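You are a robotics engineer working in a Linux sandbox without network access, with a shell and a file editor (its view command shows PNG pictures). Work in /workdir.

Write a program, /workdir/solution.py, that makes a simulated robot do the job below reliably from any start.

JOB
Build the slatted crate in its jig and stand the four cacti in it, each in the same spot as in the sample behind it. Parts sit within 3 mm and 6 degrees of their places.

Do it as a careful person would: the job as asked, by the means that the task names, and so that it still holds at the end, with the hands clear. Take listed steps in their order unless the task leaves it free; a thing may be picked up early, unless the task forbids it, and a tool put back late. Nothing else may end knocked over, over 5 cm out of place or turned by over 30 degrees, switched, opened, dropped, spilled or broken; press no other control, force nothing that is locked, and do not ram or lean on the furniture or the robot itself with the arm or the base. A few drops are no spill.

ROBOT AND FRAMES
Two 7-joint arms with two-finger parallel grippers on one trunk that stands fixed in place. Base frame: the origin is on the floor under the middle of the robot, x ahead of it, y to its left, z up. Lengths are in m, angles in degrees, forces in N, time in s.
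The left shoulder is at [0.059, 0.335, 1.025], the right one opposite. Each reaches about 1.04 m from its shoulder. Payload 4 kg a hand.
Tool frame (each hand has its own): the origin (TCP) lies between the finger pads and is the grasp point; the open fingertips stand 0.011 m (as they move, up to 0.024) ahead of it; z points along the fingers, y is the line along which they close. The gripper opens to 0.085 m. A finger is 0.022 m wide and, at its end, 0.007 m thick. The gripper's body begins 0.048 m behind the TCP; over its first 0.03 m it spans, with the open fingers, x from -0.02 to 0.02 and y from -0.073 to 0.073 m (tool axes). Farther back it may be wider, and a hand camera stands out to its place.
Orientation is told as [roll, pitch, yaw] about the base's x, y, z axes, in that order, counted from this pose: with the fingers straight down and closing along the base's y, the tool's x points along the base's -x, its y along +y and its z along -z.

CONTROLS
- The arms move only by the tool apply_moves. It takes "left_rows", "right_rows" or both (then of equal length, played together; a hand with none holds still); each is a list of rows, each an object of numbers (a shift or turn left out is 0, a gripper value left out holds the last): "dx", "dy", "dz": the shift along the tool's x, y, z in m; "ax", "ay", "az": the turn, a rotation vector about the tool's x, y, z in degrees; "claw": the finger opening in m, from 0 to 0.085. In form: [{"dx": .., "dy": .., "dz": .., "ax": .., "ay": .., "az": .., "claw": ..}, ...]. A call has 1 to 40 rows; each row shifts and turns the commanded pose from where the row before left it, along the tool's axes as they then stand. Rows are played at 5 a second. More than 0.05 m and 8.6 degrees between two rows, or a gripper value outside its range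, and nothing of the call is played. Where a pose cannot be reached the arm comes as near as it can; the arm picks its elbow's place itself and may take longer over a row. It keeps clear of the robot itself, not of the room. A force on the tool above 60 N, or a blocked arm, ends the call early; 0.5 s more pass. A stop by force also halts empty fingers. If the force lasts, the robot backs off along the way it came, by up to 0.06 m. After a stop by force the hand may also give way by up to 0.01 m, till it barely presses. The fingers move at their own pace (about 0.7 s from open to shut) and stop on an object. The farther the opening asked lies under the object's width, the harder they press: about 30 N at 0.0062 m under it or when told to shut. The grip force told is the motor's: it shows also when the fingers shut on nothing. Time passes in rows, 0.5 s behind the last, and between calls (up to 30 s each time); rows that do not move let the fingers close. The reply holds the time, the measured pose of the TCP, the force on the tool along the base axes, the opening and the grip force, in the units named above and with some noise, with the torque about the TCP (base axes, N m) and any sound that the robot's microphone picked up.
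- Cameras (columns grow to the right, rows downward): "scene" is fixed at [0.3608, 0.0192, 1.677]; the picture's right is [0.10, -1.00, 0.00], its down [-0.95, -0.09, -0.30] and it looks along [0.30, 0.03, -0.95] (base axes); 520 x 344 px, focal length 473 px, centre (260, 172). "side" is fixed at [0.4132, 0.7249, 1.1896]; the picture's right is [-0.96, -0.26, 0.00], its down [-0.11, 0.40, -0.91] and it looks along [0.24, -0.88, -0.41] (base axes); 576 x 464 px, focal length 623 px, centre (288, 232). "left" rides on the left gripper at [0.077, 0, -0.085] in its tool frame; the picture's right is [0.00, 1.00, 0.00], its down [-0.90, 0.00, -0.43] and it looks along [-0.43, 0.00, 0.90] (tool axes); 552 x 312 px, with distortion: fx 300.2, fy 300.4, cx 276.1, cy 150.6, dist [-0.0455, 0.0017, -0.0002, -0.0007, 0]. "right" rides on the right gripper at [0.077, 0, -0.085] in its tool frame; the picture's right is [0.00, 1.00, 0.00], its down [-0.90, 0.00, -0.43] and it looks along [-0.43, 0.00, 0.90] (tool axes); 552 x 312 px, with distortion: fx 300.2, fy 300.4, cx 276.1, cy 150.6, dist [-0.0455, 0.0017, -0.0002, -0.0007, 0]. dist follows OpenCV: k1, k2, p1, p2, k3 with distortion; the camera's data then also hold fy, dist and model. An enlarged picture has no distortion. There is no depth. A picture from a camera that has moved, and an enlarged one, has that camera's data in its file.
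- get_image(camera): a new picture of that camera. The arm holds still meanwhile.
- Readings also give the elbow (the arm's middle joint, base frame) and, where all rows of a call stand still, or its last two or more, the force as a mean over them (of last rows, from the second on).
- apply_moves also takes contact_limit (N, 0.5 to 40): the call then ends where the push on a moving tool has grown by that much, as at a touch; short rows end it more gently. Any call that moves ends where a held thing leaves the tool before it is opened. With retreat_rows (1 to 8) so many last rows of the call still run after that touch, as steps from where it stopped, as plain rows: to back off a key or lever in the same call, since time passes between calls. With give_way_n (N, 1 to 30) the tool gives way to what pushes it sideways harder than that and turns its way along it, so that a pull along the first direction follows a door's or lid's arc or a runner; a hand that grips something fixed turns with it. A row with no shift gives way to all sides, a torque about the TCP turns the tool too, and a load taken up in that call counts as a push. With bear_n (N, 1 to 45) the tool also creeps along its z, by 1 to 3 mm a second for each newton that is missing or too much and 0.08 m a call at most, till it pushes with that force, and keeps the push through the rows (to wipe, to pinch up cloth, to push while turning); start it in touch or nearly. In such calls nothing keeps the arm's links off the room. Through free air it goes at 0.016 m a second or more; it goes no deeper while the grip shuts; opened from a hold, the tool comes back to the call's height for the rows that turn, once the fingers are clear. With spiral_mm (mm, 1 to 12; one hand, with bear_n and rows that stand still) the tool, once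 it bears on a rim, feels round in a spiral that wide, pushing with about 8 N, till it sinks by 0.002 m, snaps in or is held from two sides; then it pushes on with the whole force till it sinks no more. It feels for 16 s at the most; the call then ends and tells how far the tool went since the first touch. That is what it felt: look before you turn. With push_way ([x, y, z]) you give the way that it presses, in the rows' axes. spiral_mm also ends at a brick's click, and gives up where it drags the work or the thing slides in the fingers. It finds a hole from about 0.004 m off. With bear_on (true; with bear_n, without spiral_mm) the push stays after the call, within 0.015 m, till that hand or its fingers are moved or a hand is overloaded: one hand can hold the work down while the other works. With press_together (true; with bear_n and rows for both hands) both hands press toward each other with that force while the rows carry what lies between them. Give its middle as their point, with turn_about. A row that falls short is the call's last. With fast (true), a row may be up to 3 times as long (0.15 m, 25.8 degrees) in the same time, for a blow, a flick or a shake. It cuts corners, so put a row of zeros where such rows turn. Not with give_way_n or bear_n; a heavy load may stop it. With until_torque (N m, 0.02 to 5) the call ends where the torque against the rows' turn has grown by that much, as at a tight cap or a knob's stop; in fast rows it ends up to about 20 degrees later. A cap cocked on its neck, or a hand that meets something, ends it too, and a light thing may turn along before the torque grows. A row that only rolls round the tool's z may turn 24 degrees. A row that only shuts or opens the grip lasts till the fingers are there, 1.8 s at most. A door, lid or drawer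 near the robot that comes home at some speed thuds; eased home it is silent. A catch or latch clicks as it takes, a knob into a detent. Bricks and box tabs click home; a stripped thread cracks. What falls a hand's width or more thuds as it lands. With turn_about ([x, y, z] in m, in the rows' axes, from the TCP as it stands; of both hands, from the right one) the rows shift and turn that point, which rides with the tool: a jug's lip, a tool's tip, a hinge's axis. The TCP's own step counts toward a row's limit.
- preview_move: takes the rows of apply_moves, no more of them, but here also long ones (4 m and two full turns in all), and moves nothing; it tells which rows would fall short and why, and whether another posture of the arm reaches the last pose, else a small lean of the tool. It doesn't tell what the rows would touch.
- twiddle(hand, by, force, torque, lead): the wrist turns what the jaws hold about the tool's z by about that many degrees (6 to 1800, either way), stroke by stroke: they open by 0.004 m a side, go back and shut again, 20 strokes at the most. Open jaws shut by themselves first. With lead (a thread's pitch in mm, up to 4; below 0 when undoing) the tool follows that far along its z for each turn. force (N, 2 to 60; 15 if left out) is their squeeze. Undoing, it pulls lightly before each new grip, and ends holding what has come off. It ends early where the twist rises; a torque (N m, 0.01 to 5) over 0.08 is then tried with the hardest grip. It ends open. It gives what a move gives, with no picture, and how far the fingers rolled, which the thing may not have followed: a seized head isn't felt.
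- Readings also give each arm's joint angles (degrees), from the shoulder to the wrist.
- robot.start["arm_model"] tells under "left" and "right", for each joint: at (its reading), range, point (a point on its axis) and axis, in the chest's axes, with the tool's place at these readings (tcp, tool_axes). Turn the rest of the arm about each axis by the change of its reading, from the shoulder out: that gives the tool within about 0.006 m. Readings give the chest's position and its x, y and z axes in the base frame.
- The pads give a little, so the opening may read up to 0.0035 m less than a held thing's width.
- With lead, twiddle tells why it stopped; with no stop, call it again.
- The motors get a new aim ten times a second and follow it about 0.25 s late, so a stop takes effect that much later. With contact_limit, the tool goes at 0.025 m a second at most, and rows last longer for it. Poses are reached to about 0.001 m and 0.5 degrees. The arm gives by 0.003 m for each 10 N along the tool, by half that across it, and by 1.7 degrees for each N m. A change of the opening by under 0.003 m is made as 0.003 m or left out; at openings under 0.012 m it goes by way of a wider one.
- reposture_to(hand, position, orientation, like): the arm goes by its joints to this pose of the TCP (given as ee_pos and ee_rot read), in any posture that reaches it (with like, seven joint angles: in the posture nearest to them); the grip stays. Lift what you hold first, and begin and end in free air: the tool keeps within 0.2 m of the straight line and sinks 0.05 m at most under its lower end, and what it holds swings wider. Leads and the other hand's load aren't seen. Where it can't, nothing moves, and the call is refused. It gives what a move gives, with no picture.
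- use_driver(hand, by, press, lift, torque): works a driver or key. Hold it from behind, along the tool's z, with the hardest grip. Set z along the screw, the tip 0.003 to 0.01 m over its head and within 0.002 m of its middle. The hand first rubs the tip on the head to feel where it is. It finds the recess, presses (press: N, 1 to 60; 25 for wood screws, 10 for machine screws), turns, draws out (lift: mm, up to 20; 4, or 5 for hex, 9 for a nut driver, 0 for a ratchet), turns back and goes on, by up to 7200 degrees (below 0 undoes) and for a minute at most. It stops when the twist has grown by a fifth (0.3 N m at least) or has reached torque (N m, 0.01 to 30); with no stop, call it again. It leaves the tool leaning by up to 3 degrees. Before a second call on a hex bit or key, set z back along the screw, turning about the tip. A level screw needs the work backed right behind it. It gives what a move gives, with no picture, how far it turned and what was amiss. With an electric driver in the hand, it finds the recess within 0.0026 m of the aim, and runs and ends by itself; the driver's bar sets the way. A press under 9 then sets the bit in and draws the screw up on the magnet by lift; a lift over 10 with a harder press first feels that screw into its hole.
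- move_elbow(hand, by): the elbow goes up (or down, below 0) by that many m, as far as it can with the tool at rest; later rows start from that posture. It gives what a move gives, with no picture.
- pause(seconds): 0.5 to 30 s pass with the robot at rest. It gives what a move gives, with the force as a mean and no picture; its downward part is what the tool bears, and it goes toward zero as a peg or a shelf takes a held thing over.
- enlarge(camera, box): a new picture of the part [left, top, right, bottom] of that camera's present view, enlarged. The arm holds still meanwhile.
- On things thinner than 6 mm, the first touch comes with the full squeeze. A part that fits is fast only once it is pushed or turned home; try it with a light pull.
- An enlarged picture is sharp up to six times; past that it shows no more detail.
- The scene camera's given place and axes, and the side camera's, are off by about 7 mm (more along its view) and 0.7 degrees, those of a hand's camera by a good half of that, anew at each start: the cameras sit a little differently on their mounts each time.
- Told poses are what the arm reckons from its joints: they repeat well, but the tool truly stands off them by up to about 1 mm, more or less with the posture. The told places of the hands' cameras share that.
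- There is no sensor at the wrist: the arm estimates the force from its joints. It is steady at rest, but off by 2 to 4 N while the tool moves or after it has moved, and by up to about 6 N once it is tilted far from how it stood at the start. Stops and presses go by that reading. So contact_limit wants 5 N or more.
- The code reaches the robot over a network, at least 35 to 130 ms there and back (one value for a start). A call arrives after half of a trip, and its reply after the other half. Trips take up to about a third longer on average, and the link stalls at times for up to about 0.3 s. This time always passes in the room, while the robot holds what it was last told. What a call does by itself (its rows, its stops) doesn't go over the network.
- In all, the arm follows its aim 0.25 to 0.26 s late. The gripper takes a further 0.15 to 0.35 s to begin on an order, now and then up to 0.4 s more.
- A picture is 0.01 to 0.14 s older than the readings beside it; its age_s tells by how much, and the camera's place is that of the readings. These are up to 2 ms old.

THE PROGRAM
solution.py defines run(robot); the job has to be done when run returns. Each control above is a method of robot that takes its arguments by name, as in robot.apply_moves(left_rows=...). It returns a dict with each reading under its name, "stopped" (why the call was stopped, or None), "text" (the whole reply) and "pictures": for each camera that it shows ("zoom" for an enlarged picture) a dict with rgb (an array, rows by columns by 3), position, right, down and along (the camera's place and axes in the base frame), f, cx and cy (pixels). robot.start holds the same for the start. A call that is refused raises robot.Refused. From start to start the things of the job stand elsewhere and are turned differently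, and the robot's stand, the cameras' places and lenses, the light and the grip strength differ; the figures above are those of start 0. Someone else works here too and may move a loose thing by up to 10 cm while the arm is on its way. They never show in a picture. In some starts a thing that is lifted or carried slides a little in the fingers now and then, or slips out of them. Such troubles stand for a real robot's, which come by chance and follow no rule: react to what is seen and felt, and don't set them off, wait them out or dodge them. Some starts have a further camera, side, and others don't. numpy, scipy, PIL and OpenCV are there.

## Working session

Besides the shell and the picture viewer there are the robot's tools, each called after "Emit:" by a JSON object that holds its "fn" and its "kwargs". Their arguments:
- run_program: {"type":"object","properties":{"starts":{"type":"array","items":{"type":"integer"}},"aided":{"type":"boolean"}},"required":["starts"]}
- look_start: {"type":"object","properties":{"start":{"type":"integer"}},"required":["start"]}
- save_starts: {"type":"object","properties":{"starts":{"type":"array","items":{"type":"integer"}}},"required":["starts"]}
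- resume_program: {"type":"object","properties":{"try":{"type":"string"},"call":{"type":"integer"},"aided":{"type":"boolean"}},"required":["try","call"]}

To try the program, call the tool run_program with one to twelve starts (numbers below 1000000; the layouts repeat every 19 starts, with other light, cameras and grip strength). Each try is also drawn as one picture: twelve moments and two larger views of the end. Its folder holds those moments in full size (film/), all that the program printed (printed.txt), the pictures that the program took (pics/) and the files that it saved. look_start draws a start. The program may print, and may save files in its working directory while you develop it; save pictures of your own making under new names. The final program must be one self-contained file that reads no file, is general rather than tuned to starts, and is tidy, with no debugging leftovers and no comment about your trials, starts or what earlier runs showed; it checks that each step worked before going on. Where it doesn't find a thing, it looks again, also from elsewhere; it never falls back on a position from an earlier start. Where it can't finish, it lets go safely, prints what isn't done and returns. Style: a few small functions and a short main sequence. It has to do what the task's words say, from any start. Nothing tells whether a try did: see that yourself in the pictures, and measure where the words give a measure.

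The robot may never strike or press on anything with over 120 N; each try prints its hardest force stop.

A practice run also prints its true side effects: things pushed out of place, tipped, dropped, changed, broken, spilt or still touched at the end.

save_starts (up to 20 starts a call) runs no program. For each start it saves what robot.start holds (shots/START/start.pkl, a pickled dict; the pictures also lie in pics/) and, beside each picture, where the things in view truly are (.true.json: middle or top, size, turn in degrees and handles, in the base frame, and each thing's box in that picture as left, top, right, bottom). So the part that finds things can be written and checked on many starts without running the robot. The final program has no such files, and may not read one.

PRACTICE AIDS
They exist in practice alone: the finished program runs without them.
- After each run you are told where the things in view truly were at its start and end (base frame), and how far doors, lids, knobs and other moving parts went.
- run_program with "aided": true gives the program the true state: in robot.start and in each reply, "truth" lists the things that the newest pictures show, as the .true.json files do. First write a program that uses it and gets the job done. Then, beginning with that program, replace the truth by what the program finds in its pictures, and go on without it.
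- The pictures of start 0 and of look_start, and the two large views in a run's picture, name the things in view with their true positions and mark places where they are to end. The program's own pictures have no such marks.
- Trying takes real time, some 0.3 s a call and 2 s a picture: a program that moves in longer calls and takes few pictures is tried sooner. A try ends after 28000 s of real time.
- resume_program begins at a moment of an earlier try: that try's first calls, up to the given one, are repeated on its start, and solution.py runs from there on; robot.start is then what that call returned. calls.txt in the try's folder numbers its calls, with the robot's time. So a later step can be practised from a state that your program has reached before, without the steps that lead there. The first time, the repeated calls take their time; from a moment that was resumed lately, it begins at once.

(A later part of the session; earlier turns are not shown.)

View /workdir/runs/047_start46/film.png

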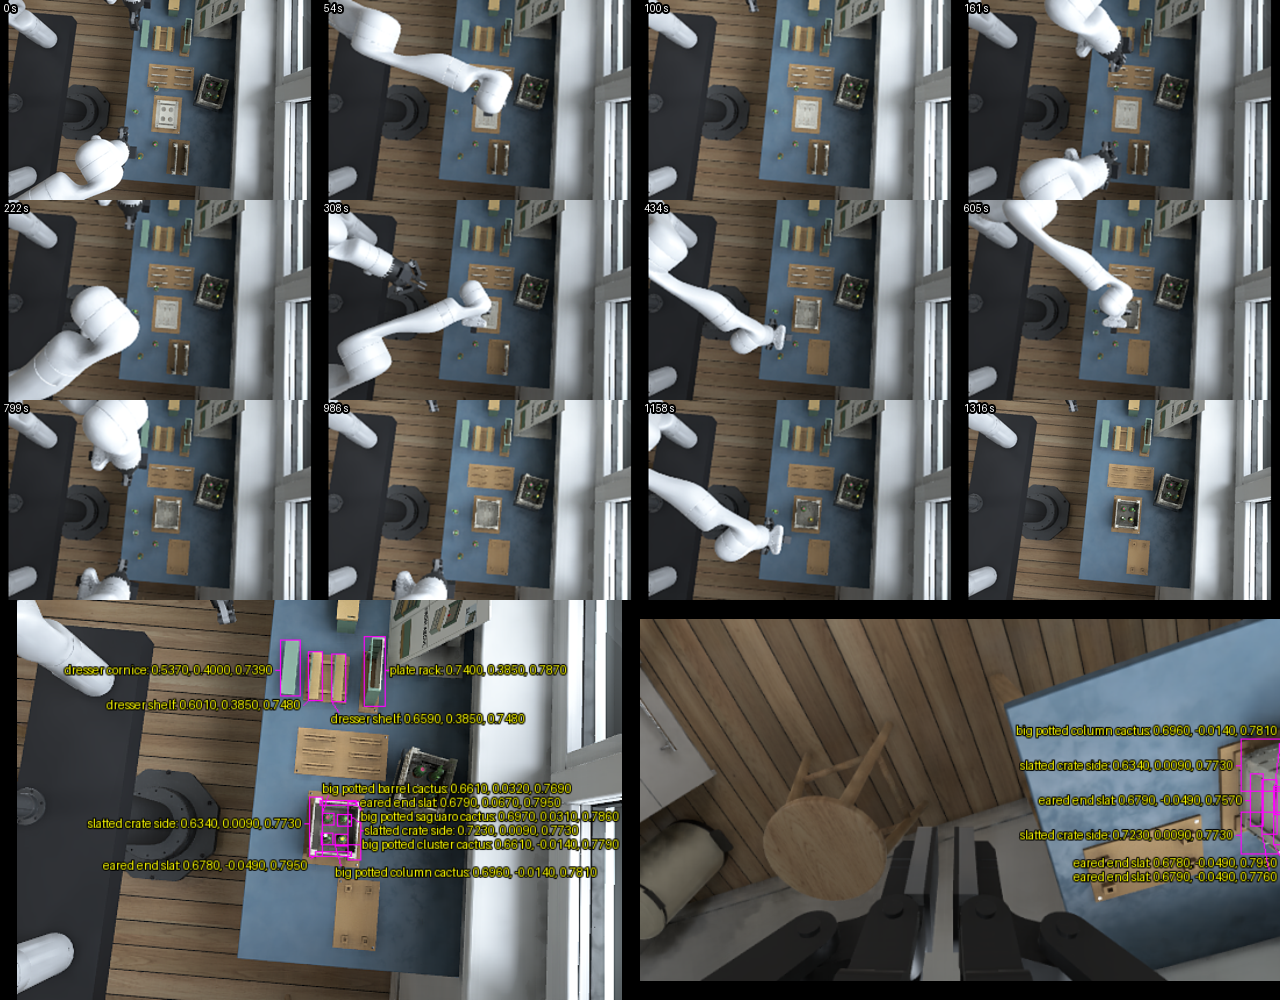

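```bash
cd /workdir && cat mk.sh && wc -l src/*.py final.py && awk 'length>120 {print FILENAME": "FNR": "length}' src/[a-e]*.py
```

```text
#!/bin/bash
cd /workdir; cat src/a_base.py src/b_vision.py src/c_parts.py src/d_survey.py src/e_job.py > final.py
if [ "$1" = final ]; then cp final.py solution.py; else cat final.py src/z_debug.py > solution.py; fi
python3 -m py_compile solution.py && wc -l final.py
   483 src/a_base.py
   117 src/b_vision.py
   226 src/c_parts.py
   171 src/d_survey.py
   600 src/e_job.py
     7 src/t_reach.py
    31 src/t_survey.py
   158 src/z_debug.py
  1597 final.py
  3390 total
src/e_job.py: 279: 121
src/e_job.py: 425: 121
```

```bash
cd /workdir && cat src/a_base.py
```

```text
"""Build the slatted crate in its jig, then stand the four cacti in it as in the sample.

Lengths are in mm, angles in degrees, and poses are 4x4 matrices in the base frame.
A hand's pose has its origin at the shut fingertips, z toward the wrist, y along the
line on which the fingers close, and the hand camera on its -x side.
"""
import contextlib
import copy
import itertools
import warnings
from collections import namedtuple

import cv2
import numpy as np
from numpy.linalg import inv, norm
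from scipy.ndimage import map_coordinates
from scipy.optimize import least_squares
from scipy.spatial.transform import Rotation

warnings.filterwarnings("ignore", "Gimbal lock")
CHANCE = np.random.default_rng(0)


class Stuck(Exception):
    """A step cannot be carried on."""


class Lost(Stuck):
    """A part is not seen where it was last known to be."""

    def __init__(self, part, why):
        super().__init__(why)
        self.part = part


# ---------------------------------------------------------------- geometry

def frames(values):
    """Poses from rows of x, y, z, roll, pitch, yaw."""
    values = np.asarray(values, float)
    poses = np.tile(np.eye(4), values.shape[:-1] + (1, 1))
    poses[..., :3, :3] = Rotation.from_euler("xyz", values[..., 3:], degrees=True).as_matrix()
    poses[..., :3, 3] = values[..., :3]
    return poses


def frame(x=0, y=0, z=0, roll=0, pitch=0, yaw=0):
    return frames([x, y, z, roll, pitch, yaw])


def angles(pose):
    return Rotation.from_matrix(pose[:3, :3]).as_euler("xyz", degrees=True)


def values_of(pose):
    return np.r_[pose[:3, 3], angles(pose)]


def carry(pose, points):
    """Points given in a frame (or in each of a stack of frames), in the frame's parent."""
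    return np.asarray(points, float) @ np.swapaxes(pose[..., :3, :3], -1, -2) + pose[..., None, :3, 3]


def raised(pose, by):
    return frame(z=by) @ pose


def mismatch(pose, goal):
    """Distance and angle between two poses."""
    turn = Rotation.from_matrix(pose[:3, :3].T @ goal[:3, :3]).magnitude()
    return norm(pose[:3, 3] - goal[:3, 3]), np.degrees(turn)


def pieces_of(a, b, step):
    """Short pieces (pairs of points) spread along a line."""
    count = max(1, int(norm(b - a) / step))
    middles = a + np.outer((np.arange(count) + 1) / (count + 1), b - a)
    return np.stack([middles, middles + 0.1 * (b - a) / norm(b - a)], axis=1)


def edges(corners, z, closed=True, step=2.0):
    """Pieces along the rim of a level face; the bright face lies to their left."""
    corners = np.c_[np.array(corners, float), np.full(len(corners), z)]
    sides = zip(corners if closed else corners[:-1], np.roll(corners, -1, axis=0))
    return np.concatenate([pieces_of(a, b, step) for a, b in sides])


def square(x, y, half_x, half_y):
    return [(x + i * half_x, y + j * half_y) for i, j in ((-1, -1), (1, -1), (1, 1), (-1, 1))]


def circle(x, y, radius, count=20):
    return [(x + radius * np.cos(a), y + radius * np.sin(a)) for a in np.arange(count) * 2 * np.pi / count]


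def moved(pose, pieces):
    return carry(pose, pieces.reshape(-1, 3)).reshape(pieces.shape)


def lattice(*axes):
    return np.stack(np.meshgrid(*axes, indexing="ij"), axis=-1).reshape(-1, len(axes)).astype(float)


def ring(half_x, half_y, z):
    shares = np.linspace(-1, 1, 5)
    return np.r_[lattice(half_x * shares, [-half_y, half_y], [z]), lattice([-half_x, half_x], half_y * shares, [z])]


def axis(*heights):
    return lattice([0], [0], heights)


def block(low, high, step, radius=0.0):
    """Spheres (x, y, z, radius) that fill a box."""
    return lattice(*[np.linspace(a, b, int(np.ceil((b - a) / step)) + 1) for a, b in zip(low, high)], [radius])


def shifted(pose, spheres):
    return np.c_[carry(pose, spheres[:, :3]), spheres[:, 3]]


# ---------------------------------------------------------------- the kit

TABLE, OVER_ALL, SILL_EDGE = 730.0, 865.0, 920.0
QUARTERS = [(1, 1), (1, -1), (-1, 1), (-1, -1)]

# The crate's frame lies in the middle of its floor, level with the tops of the two battens.
HOLES = [frame(17.5 * i, 23 * j, -9) for i, j in QUARTERS]
SIDE_SEATS = [frame(-50.6, 0, 59, yaw=90), frame(50.6, 0, 59, yaw=-90)]
SLAT_SEATS = [frame(0, y, 9.5 + 19 * level) for level in range(3) for y in (-58, 58)]
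SOCKET_EDGES = np.concatenate([edges(square(41.5 * i, 58 * j, 3.7, 3.7)[::-1], 0, step=1.2) for i, j in QUARTERS])
HOLE_EDGES = np.concatenate([edges(circle(*hole[:2, 3], 11.4)[::-1], -3.1) for hole in HOLES])
FLOOR_EDGES = np.concatenate([SOCKET_EDGES, HOLE_EDGES])

# A side's frame lies over the middle of its top slat, level with the post tops; y points outward.
POST_EDGES = np.concatenate(
    [edges(line, 0, False, 1.0) for x in (-58, 58) for line in (
        [(x - 6, -2), (x - 6, -14.5), (x - 3, -14.5)], [(x + 3, -14.5), (x + 6, -14.5), (x + 6, -2)],
        [(x - 2, -9.9), (x + 2, -9.9)])])
SIDE_EDGES = np.concatenate([POST_EDGES, edges([(-50, -1.5), (50, -1.5)], -4, False, 2.5),
                             edges([(66, -1.5), (66, 1.5), (-66, 1.5), (-66, -1.5)], -4, False, 2.5)])
WALL_EDGES = np.concatenate([moved(seat, SIDE_EDGES) for seat in SIDE_SEATS])

# An end slat's frame lies in its middle, with x along it.
HALF_SLAT = np.concatenate([edges([(-32, -1.5), (32, -1.5)], 8, False, 1.5),
                            edges([(33, -1.3), (38.3, -1.3)], 9.5, False, 1.2),
                            edges([(-38.3, -1.3), (-33, -1.3)], 9.5, False, 1.2),
                            edges([(39.9, -1.2), (39.9, 1.2)], 8, False, 0.3)])
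SLAT_EDGES = np.concatenate([HALF_SLAT, moved(frame(yaw=180), HALF_SLAT)])
SLAT_RIM = np.concatenate([moved(frame(roll=90) @ frame(yaw=yaw), edges(line, 0, False, step)) for yaw in (0, 180)
                           for line, step in (([(-32, -8), (32, -8)], 1.5), ([(39.9, -7.5), (39.9, 7.5)], 0.5),
                                              ([(33.5, -9.5), (38, -9.5)], 1), ([(-38, -9.5), (-33.5, -9.5)], 1))])

TOP_EDGES = np.concatenate([WALL_EDGES] + [moved(seat, SLAT_EDGES) for seat in SLAT_SEATS[-2:]])

# Where the parts stand in their racks, whose frames lie on the table under their middles.
SIDE_SLOTS = [frame(x, 0, 73, yaw=-90) for x in (-17.5, 30.5)]
SLAT_SLOTS = [frame(x, y, 14.5) for y in (-36, 0, 36) for x in (-57, 57)]

# The parts as boxes (low corner, high corner).
SIDE_BOXES = ([((-66, -1.5, low), (66, 1.5, high)) for low, high in ((-20, -4), (-39, -23), (-58, -42), (-68, -60.5))]
              + [((x - 6, -14.5, -59), (x + 6, -1.5, 0)) for x in (-58, 58)]
              + [((x - 3, -12, -67), (x + 3, -6, -59)) for x in (-58, 58)])
SLAT_BOXES = [((-39.9, -1.5, -8), (39.9, 1.5, 8))] + [
    ((x - 3, -1.5, z), (x + 3, 1.5, z + 1.5)) for x in (-36, 36) for z in (-9.5, 8)]
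BATTEN_BOXES = [((-49, y - 7, -12), (49, y + 7, 0)) for y in (-59, 59)]
WALL_BOXES = np.array([((x - 1.5, -66, -9), (x + 1.5, 66, 55)) for x in (-50.6, 50.6)]
                      + [((-50, y - 1.5, 0), (50, y + 1.5, 56)) for y in (-58, 58)])

# The tops of the jig with the floor in it, and of the racks.
JIG_BULK = np.r_[block((-68, -85, -12), (68, 85, -12), 10), block((-52, -68, 0), (52, 68, 0), 10)]
SIDE_RACK_BULK = np.concatenate([block((-49, -78, 5), (49, 78, 5), 10)] + [
    block((x - 8, y - 9, 14), (x + 8, y + 9, 14), 9) for x in (-26.5, 21.5) for y in (-58, 58)])
SLAT_RACK_BULK = np.concatenate([block((-109, -57, 5), (109, 57, 5), 10)] + [
    shifted(slot, block((-35, -6.5, -2), (35, 6.5, -2), 14)) for slot in SLAT_SLOTS])


# ---------------------------------------------------------------- hands and cameras

TIP, WRIST, UPPER_ARM, FOREARM, REACH = 24.0, 333.5, 421.0, 314.5, 732.0
TOOL_AXES = np.diag([-1.0, 1.0, -1.0])
SQUEEZE, AJAR = 8, 6
USUAL = np.array([-30.0, 15.0, -32.0, 92.0, 8.0, 75.0, 156.0])  # joint angles with the elbow up and a little outward
ARM_PLAY = np.array([0.6, 0.6, 0.6, 0.2, 0.2, 0.2])


def tuck(opening):
    """How far the fingertips draw back as they open."""
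    return 57 - np.sqrt(57 ** 2 - (opening / 2 - 6) ** 2)


def hand_boxes(opening):
    """The hand's bulk as boxes (low corner, high corner)."""
    gap = opening / 2
    half = [((-11, gap, tuck(opening)), (11, gap + 12, 36)), ((-14, gap, 36), (14, gap + 22, 42)),
            ((-14, gap, 42), (14, gap + 36, 57)), ((-19, gap, 57), (19, gap + 48, 72)),
            ((-19, 0, 72), (19, 68, 115))]
    other = [((x0, -y1, z0), (x1, -y0, z1)) for (x0, y0, z0), (x1, y1, z1) in half]
    rest = [((-46, -46, 115), (46, 46, 380)), ((30, -17, 102), (56, 17, 142)),
            ((-101, -20, 102), (-40, 20, 140)), ((-85, -47, 148), (0, 47, 195))]
    return np.array(half + other + rest, float)


def hand_bulk(opening, step):
    return np.concatenate([block(low, high, step) for low, high in hand_boxes(opening)])


def struck(boxes, eye, points, within=np.inf):
    """Which lines of sight run into a box, within that share of the way to their points."""
    spans = (boxes[:, :, None] - eye) / (points - eye)
    entry, leave = spans.min(axis=1).max(axis=2), spans.max(axis=1).min(axis=2)
    return ((0 < entry) & (entry < np.minimum(leave, within))).any(axis=0)


def ramp(value, low, high):
    return np.clip((value - low) / (high - low), 0, 1)


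class View:
    """One undistorted picture, with its camera's pose, its colour maps and what is hidden in it."""

    def __init__(self, picture, mount, hands):
        self.told = np.eye(4)
        axes = np.column_stack([picture[key] for key in ("right", "down", "along")])
        self.told[:3, :3] = Rotation.from_matrix(axes).as_matrix()
        self.told[:3, 3] = 1000 * np.asarray(picture["position"])
        self.pose = self.told @ mount
        self.f, self.centre = picture["f"], np.array([picture["cx"], picture["cy"]]) - 0.5
        self.rgb = np.asarray(picture["rgb"], np.float32)
        self.white = self.rgb.min(axis=2)
        self.shades = np.log(cv2.GaussianBlur(self.rgb, (0, 0), 0.8) + 6)
        red, green, blue = np.moveaxis(self.shades, 2, 0)
        plant = ramp(green - (red + blue) / 2, 0.14, 0.28) * ramp(green - np.maximum(red, blue), 0.02, 0.10)
        self.colours = {
            "green": plant,
            "red": ramp(red - green, 0.05, 0.35),
            "yellow": ramp(np.minimum(red, green) - blue, 0.30, 0.50) * (1 - plant),
            "pink": ramp(np.minimum(red - 0.1, blue + 0.1) - green, 0.08, 0.20),
            "blue": ramp(blue - red, 0.15, 0.55),
            "grey": (1 - ramp(abs(blue - red), 0.15, 0.32)) * (1 - plant),
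            "board": ramp(red - blue, 0.18, 0.36),
            "table": ramp(blue - red, 0.05, 0.20),
            "white": ramp(self.white, 110, 180) * (1 - ramp(blue - red, 0.10, 0.25)),
        }
        self.colours["pale"] = (ramp(blue - red, 0.25, 0.12) * ramp(red - blue, 0.45, 0.28) * (1 - plant)
                                * ramp(self.white, 35, 65))
        self.screens, self.free = [], np.ones(self.white.shape, np.uint8)
        for pose, opening in hands:
            self.hide(pose, hand_boxes(opening))

    def hide(self, pose, boxes):
        """Count as hidden what lies behind some boxes, given in that frame."""
        boxes = np.add(boxes, [[-1.5], [1.5]])
        self.screens.append((inv(pose) @ self.pose, boxes))
        for low, high in boxes:
            corners = carry(pose, lattice(*zip(low, high)))
            if carry(inv(self.pose), corners)[:, 2].min() > 5:
                blot(self.free, self.pixels(corners))

    def pixels(self, points):
        local = (points - self.pose[:3, 3]) @ self.pose[:3, :3]
        return self.centre + self.f * local[..., :2] / np.maximum(local[..., 2:], 1.0)

    def rays(self, pixels):
        return np.c_[(pixels - self.centre) / self.f, np.ones(len(pixels))] @ self.pose[:3, :3].T

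    def scale(self, point):
        """Pixels for each mm at that point."""
        return self.f / max(carry(inv(self.pose), [point])[0, 2], 20.0)

    def with_fingers(self):
        """The same view, with nothing counted as hidden."""
        view = copy.copy(self)
        view.screens = []
        return view

    def since(self, earlier):
        """The same view, with colours only where it differs from an earlier one taken from the same place."""
        pixels = lattice(*map(np.arange, self.white.shape))[:, ::-1]
        there = earlier.pixels(self.pose[:3, 3] + 470 * self.rays(pixels)).reshape(*self.white.shape, 2)
        old = cv2.remap(earlier.shades, there.astype(np.float32), None, cv2.INTER_LINEAR, None, cv2.BORDER_REPLICATE)
        new = self.shades - np.median(self.shades - old, axis=(0, 1))
        change = ramp(np.maximum(new - cv2.dilate(old, None), cv2.erode(old, None) - new).mean(axis=2), 0.02, 0.08)
        change = cv2.morphologyEx(change, cv2.MORPH_CLOSE, None, iterations=4)
        view = copy.copy(self)
        view.colours = {name: colour * change for name, colour in self.colours.items()}
        return view

    def sees(self, points):
        """Which points lie in the picture, with no screen before them."""
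        seen = read(np.ones_like(self.free), self.pixels(points), order=0) > 0
        for camera, boxes in self.screens:
            seen &= ~struck(boxes, camera[:3, 3], carry(camera @ inv(self.pose), points), 1)
        return seen

    def clear_of(self, bodies, points):
        """Which points lie, in the picture, outside the outlines of some bodies made of spheres."""
        free = np.ones_like(self.free)
        for spheres in bodies:
            corners = spheres[:, None, :3] + (spheres[:, None, 3:] + 1) * np.r_[np.eye(3), -np.eye(3)]
            blot(free, self.pixels(corners.reshape(-1, 3)))
        return read(free, self.pixels(points), order=0) > 0


def blot(image, pixels):
    cv2.fillConvexPoly(image, cv2.convexHull(pixels.round().astype(np.int32)), 0)


def read(image, pixels, order=1):
    return map_coordinates(image, [pixels[..., 1], pixels[..., 0]], order=order)


class Hand:
    """One arm with its gripper and its camera."""

    def __init__(self, robot, name):
        self.robot, self.name, self.reading = robot, name, robot.start
        self.side = 1 if name == "left" else -1
        self.other = self.load = None
        self.aim = self.pose
        self.shoulder = 1000 * (np.array(robot.start["chest position"]) + robot.start["arm_model"][name]["point"][1])
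        self.mount = np.eye(4)
        self.lens = View(robot.start["pictures"][name], self.mount, [])
        self.camera = inv(self.pose) @ self.lens.told

    @property
    def pose(self):
        position = 1000 * np.array(self.reading[self.name + "_ee_pos"])
        return frame(*position, *self.reading[self.name + "_ee_rot"]) @ frame(z=-TIP)

    @property
    def opening(self):
        return 1000 * self.reading[self.name + "_gripper_width"]

    def holds(self, grip):
        """Whether something of about the grip's width keeps the fingers from the opening that they shut to."""
        return max(grip.width - SQUEEZE, 0) + 1.4 < self.opening < grip.width + 5

    def spheres(self):
        """The bulk of the hand and the forearm."""
        wrist, elbow = carry(self.pose, axis(WRIST))[0], 1000 * np.array(self.reading[self.name + "_elbow"])
        return np.r_[shifted(self.pose, hand_bulk(self.opening, 25)), np.linspace([*wrist, 62], [*elbow, 62], 12)]

    def turn_of(self, pose):
        """Roll, pitch and yaw, the yaw counted the way round that this wrist can turn."""
        roll, pitch, yaw = angles(pose)
        return np.array([roll, pitch, self.side * ((self.side * yaw + 25) % 360 - 25)])

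    def stretch(self, pose):
        return norm(carry(pose, [(0, 0, WRIST)])[0] - self.shoulder)

    def strain(self, pose):
        """A cost for taking a pose with the elbow up; infinite beyond the joints' ranges."""
        arm = carry(pose, [(0, 0, WRIST)])[0] - self.shoulder
        span, bearing = norm(arm), np.arctan2(arm[1], arm[0])
        if span > REACH:
            return np.inf
        slope = np.arcsin(arm[2] / span) - np.arccos((span ** 2 + FOREARM ** 2 - UPPER_ARM ** 2) / (2 * span * FOREARM))
        ahead, _, up = -pose[:3, 2] @ frame(pitch=-np.degrees(slope), yaw=np.degrees(bearing))[:3, :3]
        twist = self.side * (self.turn_of(pose)[2] - np.degrees(bearing))
        if up > -0.35 or ahead < -0.33 or not 15 < twist < 335:
            return np.inf
        return max(span - 680, 0) ** 2 / 700

    def reaching(self, pose, pivot):
        """The pose, leant about a point toward the shoulder as far as it takes to reach it."""
        hinge = np.cross(pose[:3, 2], self.shoulder - pivot)
        lean = np.eye(4)
        lean[:3, :3] = Rotation.from_rotvec(hinge / norm(hinge), degrees=True).as_matrix()
        for _ in range(40):
            if self.stretch(pose) > REACH - 4:
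                pose = frame(*pivot) @ lean @ frame(*-pivot) @ pose
        return pose

    def play(self, rows, **limits):
        for first in range(0, len(rows), 40):
            self.reading = self.robot.apply_moves(**{self.name + "_rows": rows[first:first + 40]}, **limits)
            if self.reading["stopped"] or "out of reach" in self.reading["text"]:
                return False
        return True

    def move(self, goal, step=30.0, opening=None, **limits):
        """Go to a pose, with the wrist on a straight course; False if that was cut short."""
        here = self.aim
        turns = np.array([self.turn_of(here), self.turn_of(goal)])
        wrists = np.array([carry(pose, [(0, 0, WRIST)])[0] for pose in (here, goal)])
        length = max(norm(wrists[1] - wrists[0]), mismatch(here, goal)[0])
        count = int(max(length / step, np.abs(turns[1] - turns[0]).sum() / 7.5)) + 1
        rows, last = [], here @ frame(z=TIP)
        for share in np.arange(1, count + 1) / count:
            blend = np.array([1 - share, share])
            pose = frame(*(blend @ wrists), *(blend @ turns)) @ frame(z=-WRIST)
            pose[2, 3] = blend @ [here[2, 3], goal[2, 3]]
            tool = pose @ frame(z=TIP)
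            change = inv(last) @ tool
            shift = TOOL_AXES @ change[:3, 3] / 1000
            turn = TOOL_AXES @ Rotation.from_matrix(change[:3, :3]).as_rotvec(degrees=True)
            rows.append(dict(zip(("dx", "dy", "dz", "ax", "ay", "az"), map(float, [*shift, *turn]))))
            last = tool
        if opening is not None:
            rows[0]["claw"] = opening / 1000
        free = self.play(rows + [{"dx": 0.0}], **limits)
        # Rows start from the pose last aimed at. The arm's own play is only partly chased, a push not at all.
        gap = values_of(inv(goal) @ self.pose)
        self.aim = goal if free and limits else goal @ frames(gap - 0.7 * np.clip(gap, -ARM_PLAY, ARM_PLAY))
        if self.load and not self.holds(self.load.grip):
            self.load = None
            raise Stuck("it slipped out of the fingers")
        return free

    def feel(self, goal, step, force):
        """Move until a touch of that force, and leave no push behind; False if there was such a touch."""
        free = self.move(goal, step, contact_limit=force)
        if free and self.pose[2, 3] - goal[2, 3] > 1.8:
            self.move(self.pose)
        return free

    def grip(self, opening):
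        self.load = None
        self.play([{"claw": opening / 1000}, {"dx": 0.0}])

    def aiming(self, target, distance, yaw, pitch):
        """The pose from which the camera has the target in the middle of its picture."""
        pose = frame(*target, pitch=pitch, yaw=yaw) @ frame(*-carry(self.camera, [(0, 0, distance)])[0])
        return self.reaching(pose, np.array(target))

    def over(self, pose, by):
        """The pose drawn back along the fingers' faces: upward, or from under the window sill along the fingers."""
        up = (0, 0, 1) - pose[2, 1] * pose[:3, 1] if pose[0, 3] < SILL_EDGE - 20 else pose[:3, 2]
        pose = frame(*by * up / norm(up)) @ pose
        return self.reaching(pose, pose[:3, 3])

    def hanging(self, pose):
        """The pose with the fingers straight down under the same wrist, and at the same height."""
        tip = np.array([*carry(pose, [(0, 0, WRIST)])[0, :2], pose[2, 3]])
        return self.reaching(frame(*tip, yaw=angles(pose)[2]), tip)

    def aloft(self, pose, height):
        """The pose lifted to a height for travelling, and drawn back from under the window sill."""
        tip = np.array([min(pose[0, 3], SILL_EDGE - 75), pose[1, 3], max(pose[2, 3], height)])
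        return self.reaching(frame(*(tip - pose[:3, 3])) @ pose, tip)

    def travel(self, goal, height=OVER_ALL + 20, opening=None):
        """Go up, across and down to a pose."""
        if mismatch(self.pose, goal)[0] < 25 and mismatch(self.pose, goal)[1] < 20:
            return self.move(goal, 8, opening)
        return (self.move(self.aloft(self.pose, height), 15) and self.move(self.aloft(goal, height), 30, opening)
                and self.move(goal, 15))

    def go(self, goal, height=OVER_ALL + 20, opening=None):
        """Travel to a pose; if that is cut short, start afresh from the usual posture."""
        if not self.travel(goal, height, opening):
            self.rest()
            if not self.travel(goal, height, opening):
                raise Stuck("the hand was stopped on its way")

    def rest(self):
        """Go aside, with the arm in its usual posture."""
        place = frame(450, 360 * self.side, 1020, yaw=20 * self.side)
        if mismatch(self.pose, place)[0] > 5:
            self.move(self.aloft(self.pose, OVER_ALL + (60 if self.load else 20)), 15)
            self.move(place)
        if mismatch(self.pose, place)[0] > 5 or np.abs(self.reading[self.name + "_joint angles"] - USUAL).max() > 30:
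            self.reading = self.robot.reposture_to(
                hand=self.name, position=(carry(place, axis(TIP))[0] / 1000).tolist(),
                orientation=angles(place).tolist(), like=USUAL.tolist())
            self.aim = self.pose

    def look(self, points=None, margin=12.0):
        """A picture, enlarged to the given points with that margin round them."""
        self.reading = self.robot.pause(seconds=0.5)
        size = np.array(self.lens.white.shape[::-1], float)
        middle, span = size / 2, size
        if points is not None:
            self.lens.pose = self.pose @ self.camera @ self.mount
            pixels = np.clip(self.lens.pixels(points), 0, size)
            low, high = pixels.min(axis=0), pixels.max(axis=0)
            extent = high - low + 2 * margin * self.lens.scale(points.mean(axis=0))
            span = size * np.clip((extent / size).max(), 0.2, 1)
            middle = np.clip((low + high) / 2, span / 2, size - span / 2)
        box = [int(round(v)) for v in (*(middle - span / 2), *(middle + span / 2))]
        picture = self.robot.enlarge(camera=self.name, box=box)["pictures"]["zoom"]
        return View(picture, self.mount, [(hand.pose, hand.opening) for hand in (self, self.other)])
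```

```bash
cd /workdir && cat src/b_vision.py src/c_parts.py
```

```text
# ---------------------------------------------------------------- fitting models to pictures
# A model is a function of a view and a pose. It gives pairs of an image and of edge pieces
# (in the thing's own frame) at which that image falls by about 1 toward the outside.

def fall(image, pixels, gap):
    """How much an image falls across some pixels; for one in colour, how much it changes either way."""
    if image.ndim == 3:
        return norm([fall(channel, pixels, gap) for channel in cv2.split(image)], axis=0)
    return read(image, pixels - gap) - read(image, pixels + gap)


def wooden(pieces):
    return lambda view, pose: [(view.white / 45, pieces)]


def fingertips(opening):
    """The long edges of the dark fingertips, as their own hand's camera sees them."""
    inner, outer = opening / 2 - 0.3, opening / 2 + 6.5
    lines = [(4, 16, inner), (7, 4, outer), (16, 4, -inner), (4, 7, -outer)]
    pieces = np.concatenate([moved(frame(pitch=-90), edges([(a, y), (b, y)], 11, False, 0.25)) for a, b, y in lines])
    return lambda view, pose: [(-view.shades.max(axis=2), pieces)]


def wireframe(boxes):
    """The visible edges of a wooden thing made of boxes, in any pose; those of its outline count twice."""
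    boxes = np.array(boxes, float)
    lines = [line for low, high in boxes for line in itertools.permutations(lattice(*zip(low, high)), 2)]
    pieces = np.concatenate([pieces_of(a, b, 2.5) for a, b in lines if (a != b).sum() == 1 and norm(a - b) > 2])
    forward = (pieces[:, 1] > pieces[:, 0]).any(axis=1)

    def model(view, pose):
        eye = carry(inv(pose), [view.pose[:3, 3]])[0]
        outward = np.cross(pieces[:, 0] - eye, pieces[:, 1] - pieces[:, 0])
        inner = struck(boxes, eye, pieces[:, 0] + 0.3 * outward / norm(outward, axis=1, keepdims=True))
        covered = struck(boxes + [[0.1], [-0.1]], eye, pieces[:, 0], 1)
        return [(1.3 * view.colours["pale"], pieces[~inner]), (view.shades / 0.45, pieces[forward & ~covered])]
    return model


def traced(views, model, pose):
    """The model's edges that each view can see: view, image, points, and 1 mm outward in pixels."""
    for view in views:
        for image, pieces in model(view, pose):
            pieces = pieces[view.sees(carry(pose, pieces[:, 0]))]
            if len(pieces):
                along = np.diff(view.pixels(moved(pose, pieces)), axis=1)[:, 0]
                outward = along[:, ::-1] * [-1, 1] / norm(along, axis=1, keepdims=True)
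                yield view, image, pieces[:, 0], outward * view.scale(pose[:3, 3])


def agreement(traces, poses):
    """For each pose, the share of the model's edges that the pictures bear out."""
    total, count = np.zeros(len(poses)), 1
    for view, image, points, outward in traces:
        pixels = view.pixels(carry(poses, points))
        gap = outward * max(1.3, 1.3 / norm(outward[0]))
        total += np.clip(fall(image, pixels, gap), -0.3, 1).sum(axis=1)
        count += len(points)
    return total / count


def matched(traces, pose, span):
    """The steepest fall of the image within a span across each edge piece."""
    matches = []
    for view, image, points, outward in traces:
        scale = norm(outward[0])
        offsets = np.linspace(-1, 1, 25) * max(span, 1.5 / scale)
        pixels = view.pixels(carry(pose, points))
        line = pixels[:, None] + offsets[:, None] * outward[:, None]
        falls = fall(image, line, outward[:, None] * max(0.35, 1 / scale))
        peak = falls.max(axis=1)
        crest = np.clip(falls - 0.8 * peak[:, None], 0, None) + 1e-9
        found = pixels + outward * (crest @ offsets / crest.sum(axis=1))[:, None]
        weight = ramp(peak, 0.1, 0.5) * (falls[:, [0, -1]].max(axis=1) < 0.9 * peak) * min(1.0, scale / 2)
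        matches.append((view, points, found, outward * weight[:, None] / scale ** 2))
    return matches


def adjusted(matches, place, spread, start, tolerance):
    """The values, each within about its spread, for which place(values, view) fits the matches."""
    def misfit(shares):
        gaps = [((view.pixels(carry(place(shares * spread, view), points)) - found) * across).sum(axis=1)
                for view, points, found, across in matches]
        gaps = np.concatenate(gaps + [[]]) / tolerance
        return np.r_[np.sign(gaps) * np.sqrt(np.log1p(gaps ** 2)), 4 * shares]
    return least_squares(misfit, start / spread, max_nfev=25).x * spread


def locate(views, model, guess, spread, pivot=None):
    """The pose near the guess that fits best, and its agreement.

    The spread bounds the shifts and turns, which are taken in the pivot's frame."""
    pivot = guess if pivot is None else pivot
    spread, local = np.maximum(spread, 0.01), inv(pivot) @ guess

    def place(values, view=None):
        return pivot @ frames(values) @ local

    traces = list(traced(views, model, guess))
    if not traces:
        return guess, 0.0
    points = carry(local, np.concatenate([trace[2] for trace in traces]))
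    levers = [norm(np.delete(points, axis, axis=1), axis=1).mean() for axis in range(3)]
    grain = max(1.0, 1.2 / max(norm(trace[3][0]) for trace in traces))
    steps = grain * np.r_[1, 1, 1, np.degrees(1 / np.array(levers))]
    grid = lattice(*[step * np.arange(-count, count + 1) for step, count in zip(steps, spread // steps)])
    grid = grid[np.argsort(norm(grid / spread, axis=1) * CHANCE.random(len(grid)))[:25000]]
    few = [(view, image, points[::len(points) // 90 + 1], outward[::len(points) // 90 + 1])
           for view, image, points, outward in traces]
    scores = np.concatenate([agreement(few, place(some)) for some in np.array_split(grid, len(grid) // 500 + 1)])
    values = grid[np.argmax(scores - 0.02 * norm(grid / spread, axis=1))]
    for span in (1.6, 1.0, 0.7):
        traces = list(traced(views, model, place(values)))
        values = adjusted(matched(traces, place(values), span), place, spread, values, 0.3 * span * grain)
    return place(values), agreement(traces, place(values[None]))[0]


# ---------------------------------------------------------------- the cacti

def beads(*lines):
    """Spheres (x, y, z, radius) strung along lines whose corners are given the same way."""
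    return np.concatenate([np.linspace(a, b, int(norm(np.subtract(a, b)) / 2) + 2)[:-1]
                           for line in lines for a, b in zip(line, line[1:])] + [[line[-1] for line in lines]])


def stem(x, y, top, radius):
    return [(x, y, 28, radius), (x, y, top - radius, radius)]


def branch(x, fork, top):
    return [(x / 2, 0, fork, 3.4), (x, 0, fork, 3.4), (x, 0, top - 3.4, 3.4)]


# A cactus's frame lies under the middle of its pot. Each kind has its green stems, its flower, the
# colours of pot and flower, and the width, heights and directions at which the plant can be held.
Kind = namedtuple("Kind", "stems flower pot bloom width heights turns")
ALL_ROUND = range(0, 360, 15)
KINDS = {
    "barrel": Kind(beads([(0, 0, 33, 12), (0, 0, 40.5, 13.2), (0, 0, 45.5, 12.8)]), [(0, 0, 58, 4)],
                   "red", "pink", 25, (41, 46), ALL_ROUND),
    "cluster": Kind(beads(stem(1.1, 5.2, 78, 4.9), stem(-4, -2.5, 68.5, 5.4), stem(5.8, -2.8, 54, 4.4)),
                    [(-4, -2.5, 70, 3.4)], "grey", "white", 19, (50, 55), range(-3, 357, 60)),
    "column": Kind(beads(stem(0, 0, 80, 7.5)), [(0, 0, 82, 3.8)], "yellow", "yellow", 14.5, (58, 65), ALL_ROUND),
    "saguaro": Kind(beads(stem(0, 0, 92.3, 6.2), branch(12, 55, 81), branch(-12, 64.5, 84)), [],
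                    "blue", None, 12.5, (66, 74), (-9, 0, 9, 171, 180, 189)),
}
POT = np.concatenate([np.c_[circle(0, 0, radius), [z] * 20] for radius, z in ((9.4, 0), (13.5, 17), (13.5, 25.5))])
SOIL_EDGES = edges(circle(0, 0, 11.6, 30)[::-1], 25.5, step=1.2)


def hidden(points, eye, spheres):
    """Which points have a sphere on their line of sight, in front of them or behind."""
    sight = (points - eye) / norm(points - eye, axis=1, keepdims=True)
    centres = spheres[:, :3] - eye
    return ((centres ** 2).sum(axis=1) - (sight @ centres.T) ** 2 < (spheres[:, 3] - 0.03) ** 2).any(axis=1)


def crown(kind):
    """The pattern of a cactus's top."""
    x, y, z, radius = kind.stems[kind.stems[:, 2].argmax()]
    pattern = [("green", 1, (x, y, z + radius) - axis(10, 16, 22))]
    if kind.flower:
        return pattern + [(kind.bloom, 1, kind.flower[0][:3] + 1.5 * lattice([-1, 1], [-1, 1], [0]))]
    return pattern + [("green", 0.5, axis(z, z + 3))]


def cactus_model(kind, close=False):
    """The outlines of the green stems and of the pot; for a close fit, also the soil's edge and a grey pot's sheen."""
    stems, plant = kind.stems, np.array([*kind.stems, *kind.flower])

    def model(view, pose):
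        eye = carry(inv(pose), [view.pose[:3, 3]])[0]
        distance = norm(stems[:, :3] - eye, axis=1, keepdims=True)
        sight, sine = (stems[:, :3] - eye) / distance, stems[:, 3:] / distance
        across = np.cross(sight, (0, 0, 1))
        across /= norm(across, axis=1, keepdims=True)
        normals = np.array([c * across + s * np.cross(sight, across) for c, s in circle(0, 0, 1, 40)])
        points = (stems[:, :3] + stems[:, 3:] * (normals * np.sqrt(1 - sine ** 2) - sight * sine)).reshape(-1, 3)
        green = np.stack([points, points + 0.1 * np.cross(normals, sight).reshape(-1, 3)], axis=1)
        pot = view.pixels(carry(pose, POT)).astype(np.float32)
        hull = POT[cv2.convexHull(pot, clockwise=True, returnPoints=False)[:, 0]]
        sides = zip(hull, np.roll(hull, -1, axis=0))
        near = SOIL_EDGES[close & (SOIL_EDGES[:, 0, :2] @ eye[:2] > 0)]
        rim = np.concatenate([pieces_of(a, b, 2.0) for a, b in sides] + [near])
        glaze = 1.3 * view.colours[kind.pot] + (view.white / 30 if close and kind.pot == "grey" else 0)
        return [(1.3 * view.colours["green"], green[~hidden(points, eye, plant) & (points[:, 2] > 27)]),
                (glaze, rim[~hidden(rim[:, 0], eye, plant)])]
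    return model


# ---------------------------------------------------------------- the parts

def slat_outline(view, pose):
    """A slat before any background: its top if seen edge-on, else the rim of what looks like its face."""
    eye = carry(inv(pose), [view.pose[:3, 3]])[0]
    if abs(eye[1]) < 20:
        return wooden(SLAT_EDGES)(view, pose)
    face, halves = int(np.sign(eye[1])), []
    rim = SLAT_RIM[:, ::-face] + [0, 1.4 * face, 0]
    for half in (-1, 1):
        probes = view.pixels(carry(pose, lattice(half * np.arange(16, 34, 2), [1.5 * face], np.arange(-7, 3))))
        shade = [np.median(read(view.shades[..., channel], probes)) for channel in range(3)]
        halves.append((-1.5 * ramp(norm(view.shades - shade, axis=2), 0.08, 0.45), rim[half * rim[:, 0, 0] > 0]))
    return halves


# A grip is the hand's pose in the part's frame, the openings to hold, take and let go, a cost,
# and whether it is one for a fallen part, where the fingertips may land on what the part lies on.
Grip = namedtuple("Grip", "pose width wide loose cost fallen", defaults=[False])


def grip_at(height, depth, yaw, pitch, width, cost=0.0):
    """A grip on the part's z axis at that height, with the fingertips so deep beyond it."""
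    pose = frame(z=height, yaw=yaw, pitch=pitch) @ frame(z=-depth)
    return Grip(pose, width, width + 11, max(width + 6, 13), cost + abs(pitch - 6) / 15)


class Part:
    """A thing to be moved, with its pose as last seen and its seat in the crate's frame.

    slack, wobble and settle bound how far it may be off on the table, in the hand and (about its foot) in
    its seat. rise is the lift that frees it. Over its seat, entry is the height at which it is lined up,
    clear the one from which it is tried, pokes times between two looks, and leeway the one to let go at.
    Once fallen, it is known by its look and shape, and can be taken by its spans: each a point, the axis
    that is to run between the fingers, and a width."""
    turns, foot, middle, pokes, leeway, tolerance, flat = (0,), frame(), frame(), 1, 3, (3, 3, 3), True

    def __init__(self, name, pose, seat):
        self.name, self.pose, self.seat, self.done = name, pose, seat, False
        self.grip = self.held = None
        self.slot, self.misses = pose, []

    def spheres(self):
        return shifted(self.pose, self.bulk)

    @property
    def tilt(self):
        return np.degrees(np.arccos(np.clip(self.pose[2, 2], -1, 1)))

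    @property
    def clear(self):
        return self.entry

    def swap(self, twin):
        """Change roles with a like part: each keeps its seat."""
        self.pose, twin.pose = twin.pose, self.pose
        self.slot, twin.slot = twin.slot, self.slot
        self.misses, twin.misses = twin.misses, self.misses

    def centre(self, pose):
        return (pose @ self.middle)[:3, 3]

    def lowest(self, pose):
        return (shifted(pose, self.bulk) @ [0, 0, 1, -1]).min()

    def resting(self, pose, ground=TABLE):
        """The pose, lifted as far as it reaches into the ground."""
        return raised(pose, max(ground - self.lowest(pose), 0))

    def standing(self, view, guess, spread):
        """Its upright pose near a guess, and the agreement; the top of a wooden part must also have its colour."""
        pose, score = locate([view], self.model, guess, spread)
        if self.flat:
            top = carry(pose, self.top)
            shades = read(view.colours["pale"], view.pixels(top))[view.sees(top)]
            score *= shades.sum() / (len(shades) + 0.2)
        return pose, score

    def fallen_grips(self):
        """Grips from above by which it can be picked up as it lies."""
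        for point, along, width in self.spans:
            across = np.cross(self.pose[:3, along], self.pose[:3, 1] if self.flat else (0, 0, 1))
            middle = carry(self.pose, [point])[0] - (0, 0, width / 2 * abs(across[2]))
            heading, wide = np.degrees(np.arctan2(across[0], -across[1])), min(width + 11, 85)
            rolls = [] if abs(across[2]) > 0.6 else [0, -9, 9, -18, 18] if width < 30 else [0]
            for yaw, roll, pitch, shift in itertools.product([0, 180], rolls, range(-24, 25, 12), [0, -7, 7]):
                pose = frame(*middle, yaw=heading + yaw) @ frame(shift, 0, 0, roll, pitch) @ frame(z=-6 - tuck(width))
                cost = abs(roll) / 4 + abs(pitch) / 8 + abs(shift) / 2
                yield Grip(inv(self.pose) @ pose, width, wide, wide, cost, True)

    def squared(self, held):
        """Its pose in the hand as the jaws leave it: free only to slide and turn in the plane between them."""
        return frames(values_of(held @ self.grip.pose) * [1, 0, 1, 0, 1, 0]) @ inv(self.grip.pose)

    def apart(self, pose, other):
        """The farthest that any point of the part goes from one pose to the other."""
        return norm(carry(pose, self.bulk[:, :3]) - carry(other, self.bulk[:, :3]), axis=1).max()


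class Side(Part):
    model = outline = staticmethod(wooden(SIDE_EDGES))
    boxes, shape = SIDE_BOXES, staticmethod(wireframe(SIDE_BOXES))
    look = [("pale", 1, lattice([-62, -30, 0, 30, 62], [0], [-52, -31, -8])),
            ("pale", 1, lattice([-58, 58], [-12], [-3, -30, -56])),
            ("pale", -2, np.r_[lattice([-74, 74], [-6], [-5, -30, -60]), lattice([-36, 0, 36], [0], [1, -73])])]
    top = lattice(np.arange(-60, 61, 10), [0], [-4])
    spans = [((x, 0, -36), 0, 64) for x in (-34, 34)] + [((x, -8, z), 2, 12) for z in (-36, -16) for x in (-58, 58)]
    bulk = np.concatenate([block((-64, 0, -66), (64, 0, -6), 12, 2)]
                          + [block((x, -8, -60), (x, -8, -6), 9, 6.5) for x in (-58, 58)])
    grips = [grip_at(-12, 10, yaw, pitch, 3) for yaw in (0, 180) for pitch in range(-30, 31, 5)]
    slack, wobble, settle = (10, 12, 0.9, 0.5, 0.5, 4), (6, 0.4, 9, 0, 6, 0), (1.5, 0.8, 6, 7, 4, 0.8)
    rise, entry, clear, pokes, foot, middle = 40, 28, 13, 6, frame(0, -9, -59), frame(z=-31)


class Slat(Part):
    model, outline = staticmethod(wooden(SLAT_EDGES)), staticmethod(slat_outline)
    boxes, shape = SLAT_BOXES, staticmethod(wireframe(SLAT_BOXES))
    look = [("pale", 1, lattice([-36, -18, 0, 18, 36], [0], [-6, 0, 6])),
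            ("pale", -1, np.r_[lattice([-45, 45], [0], [-5, 0, 5]), lattice([-26, -9, 9, 26], [0], [-12, 12])])]
    top = lattice(np.arange(-36, 37, 6), [0], [8])
    spans = [((-31, 0, 0), 0, 19), ((31, 0, 0), 0, 19), ((0, 0, 0), 2, 80)]
    bulk = block((-38, 0, -7.5), (38, 0, 6.5), 10, 1.5)
    grips = [grip_at(25, 26 / np.cos(np.radians(pitch)) - 11 * abs(np.tan(np.radians(pitch))), yaw, pitch, 3)
             for yaw in (0, 180) for pitch in range(-18, 19, 3)]
    slack, wobble, settle = (30, 12, 0.9, 0.5, 0.5, 4), (6, 0.4, 8, 0, 6, 0), (2, 3, 10, 0.5, 16, 6)
    turns, rise, leeway = (0, 180), 30, 6

    @property
    def entry(self):
        return 75 - self.seat[2, 3]


class Cactus(Part):
    slack, wobble, settle = (10, 10, 0.9, 0.5, 0.5, 25), (5, 2.5, 9, 1.5, 6, 20), (4, 4, 7, 10, 10, 20)
    turns, entry, leeway = range(0, 360, 30), 76, 4.5
    middle, tolerance, flat = frame(z=42), (3.5, 3.5, 5), False

    def __init__(self, name, seat):
        super().__init__(name + " cactus", None, seat)
        self.kind = kind = KINDS[name]
        self.model = self.outline = cactus_model(kind, close=True)
        self.shape, self.spans = cactus_model(kind), [((0, 0, 17), 2, 27), ((0, 0, 38), 2, kind.width)]
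        self.bulk = np.array([*kind.stems[::2], *kind.flower, (0, 0, 10, 10.5), (0, 0, 20, 14)])
        top = (self.bulk[:, 2] + self.bulk[:, 3]).max()
        self.rise = top - kind.heights[0] + 24
        self.look = [("green", 2, kind.stems[kind.stems[:, 2] > 32][::2, :3]),
                     ("green", -1, axis(6, 14, top + 6)), (kind.pot, 1, np.r_[axis(4, 12), ring(6, 6, 18)[::2]]),
                     *crown(kind)]
        self.grips = [grip_at(height, 12, yaw, pitch, kind.width, 0.5 * shallow) for yaw in kind.turns
                      for shallow, height in enumerate(kind.heights) for pitch in range(-40, 41, 8)]
        self.grips += [grip_at(22, 8, yaw, pitch, 27, 2) for yaw in ALL_ROUND for pitch in (-48, 48)]
```

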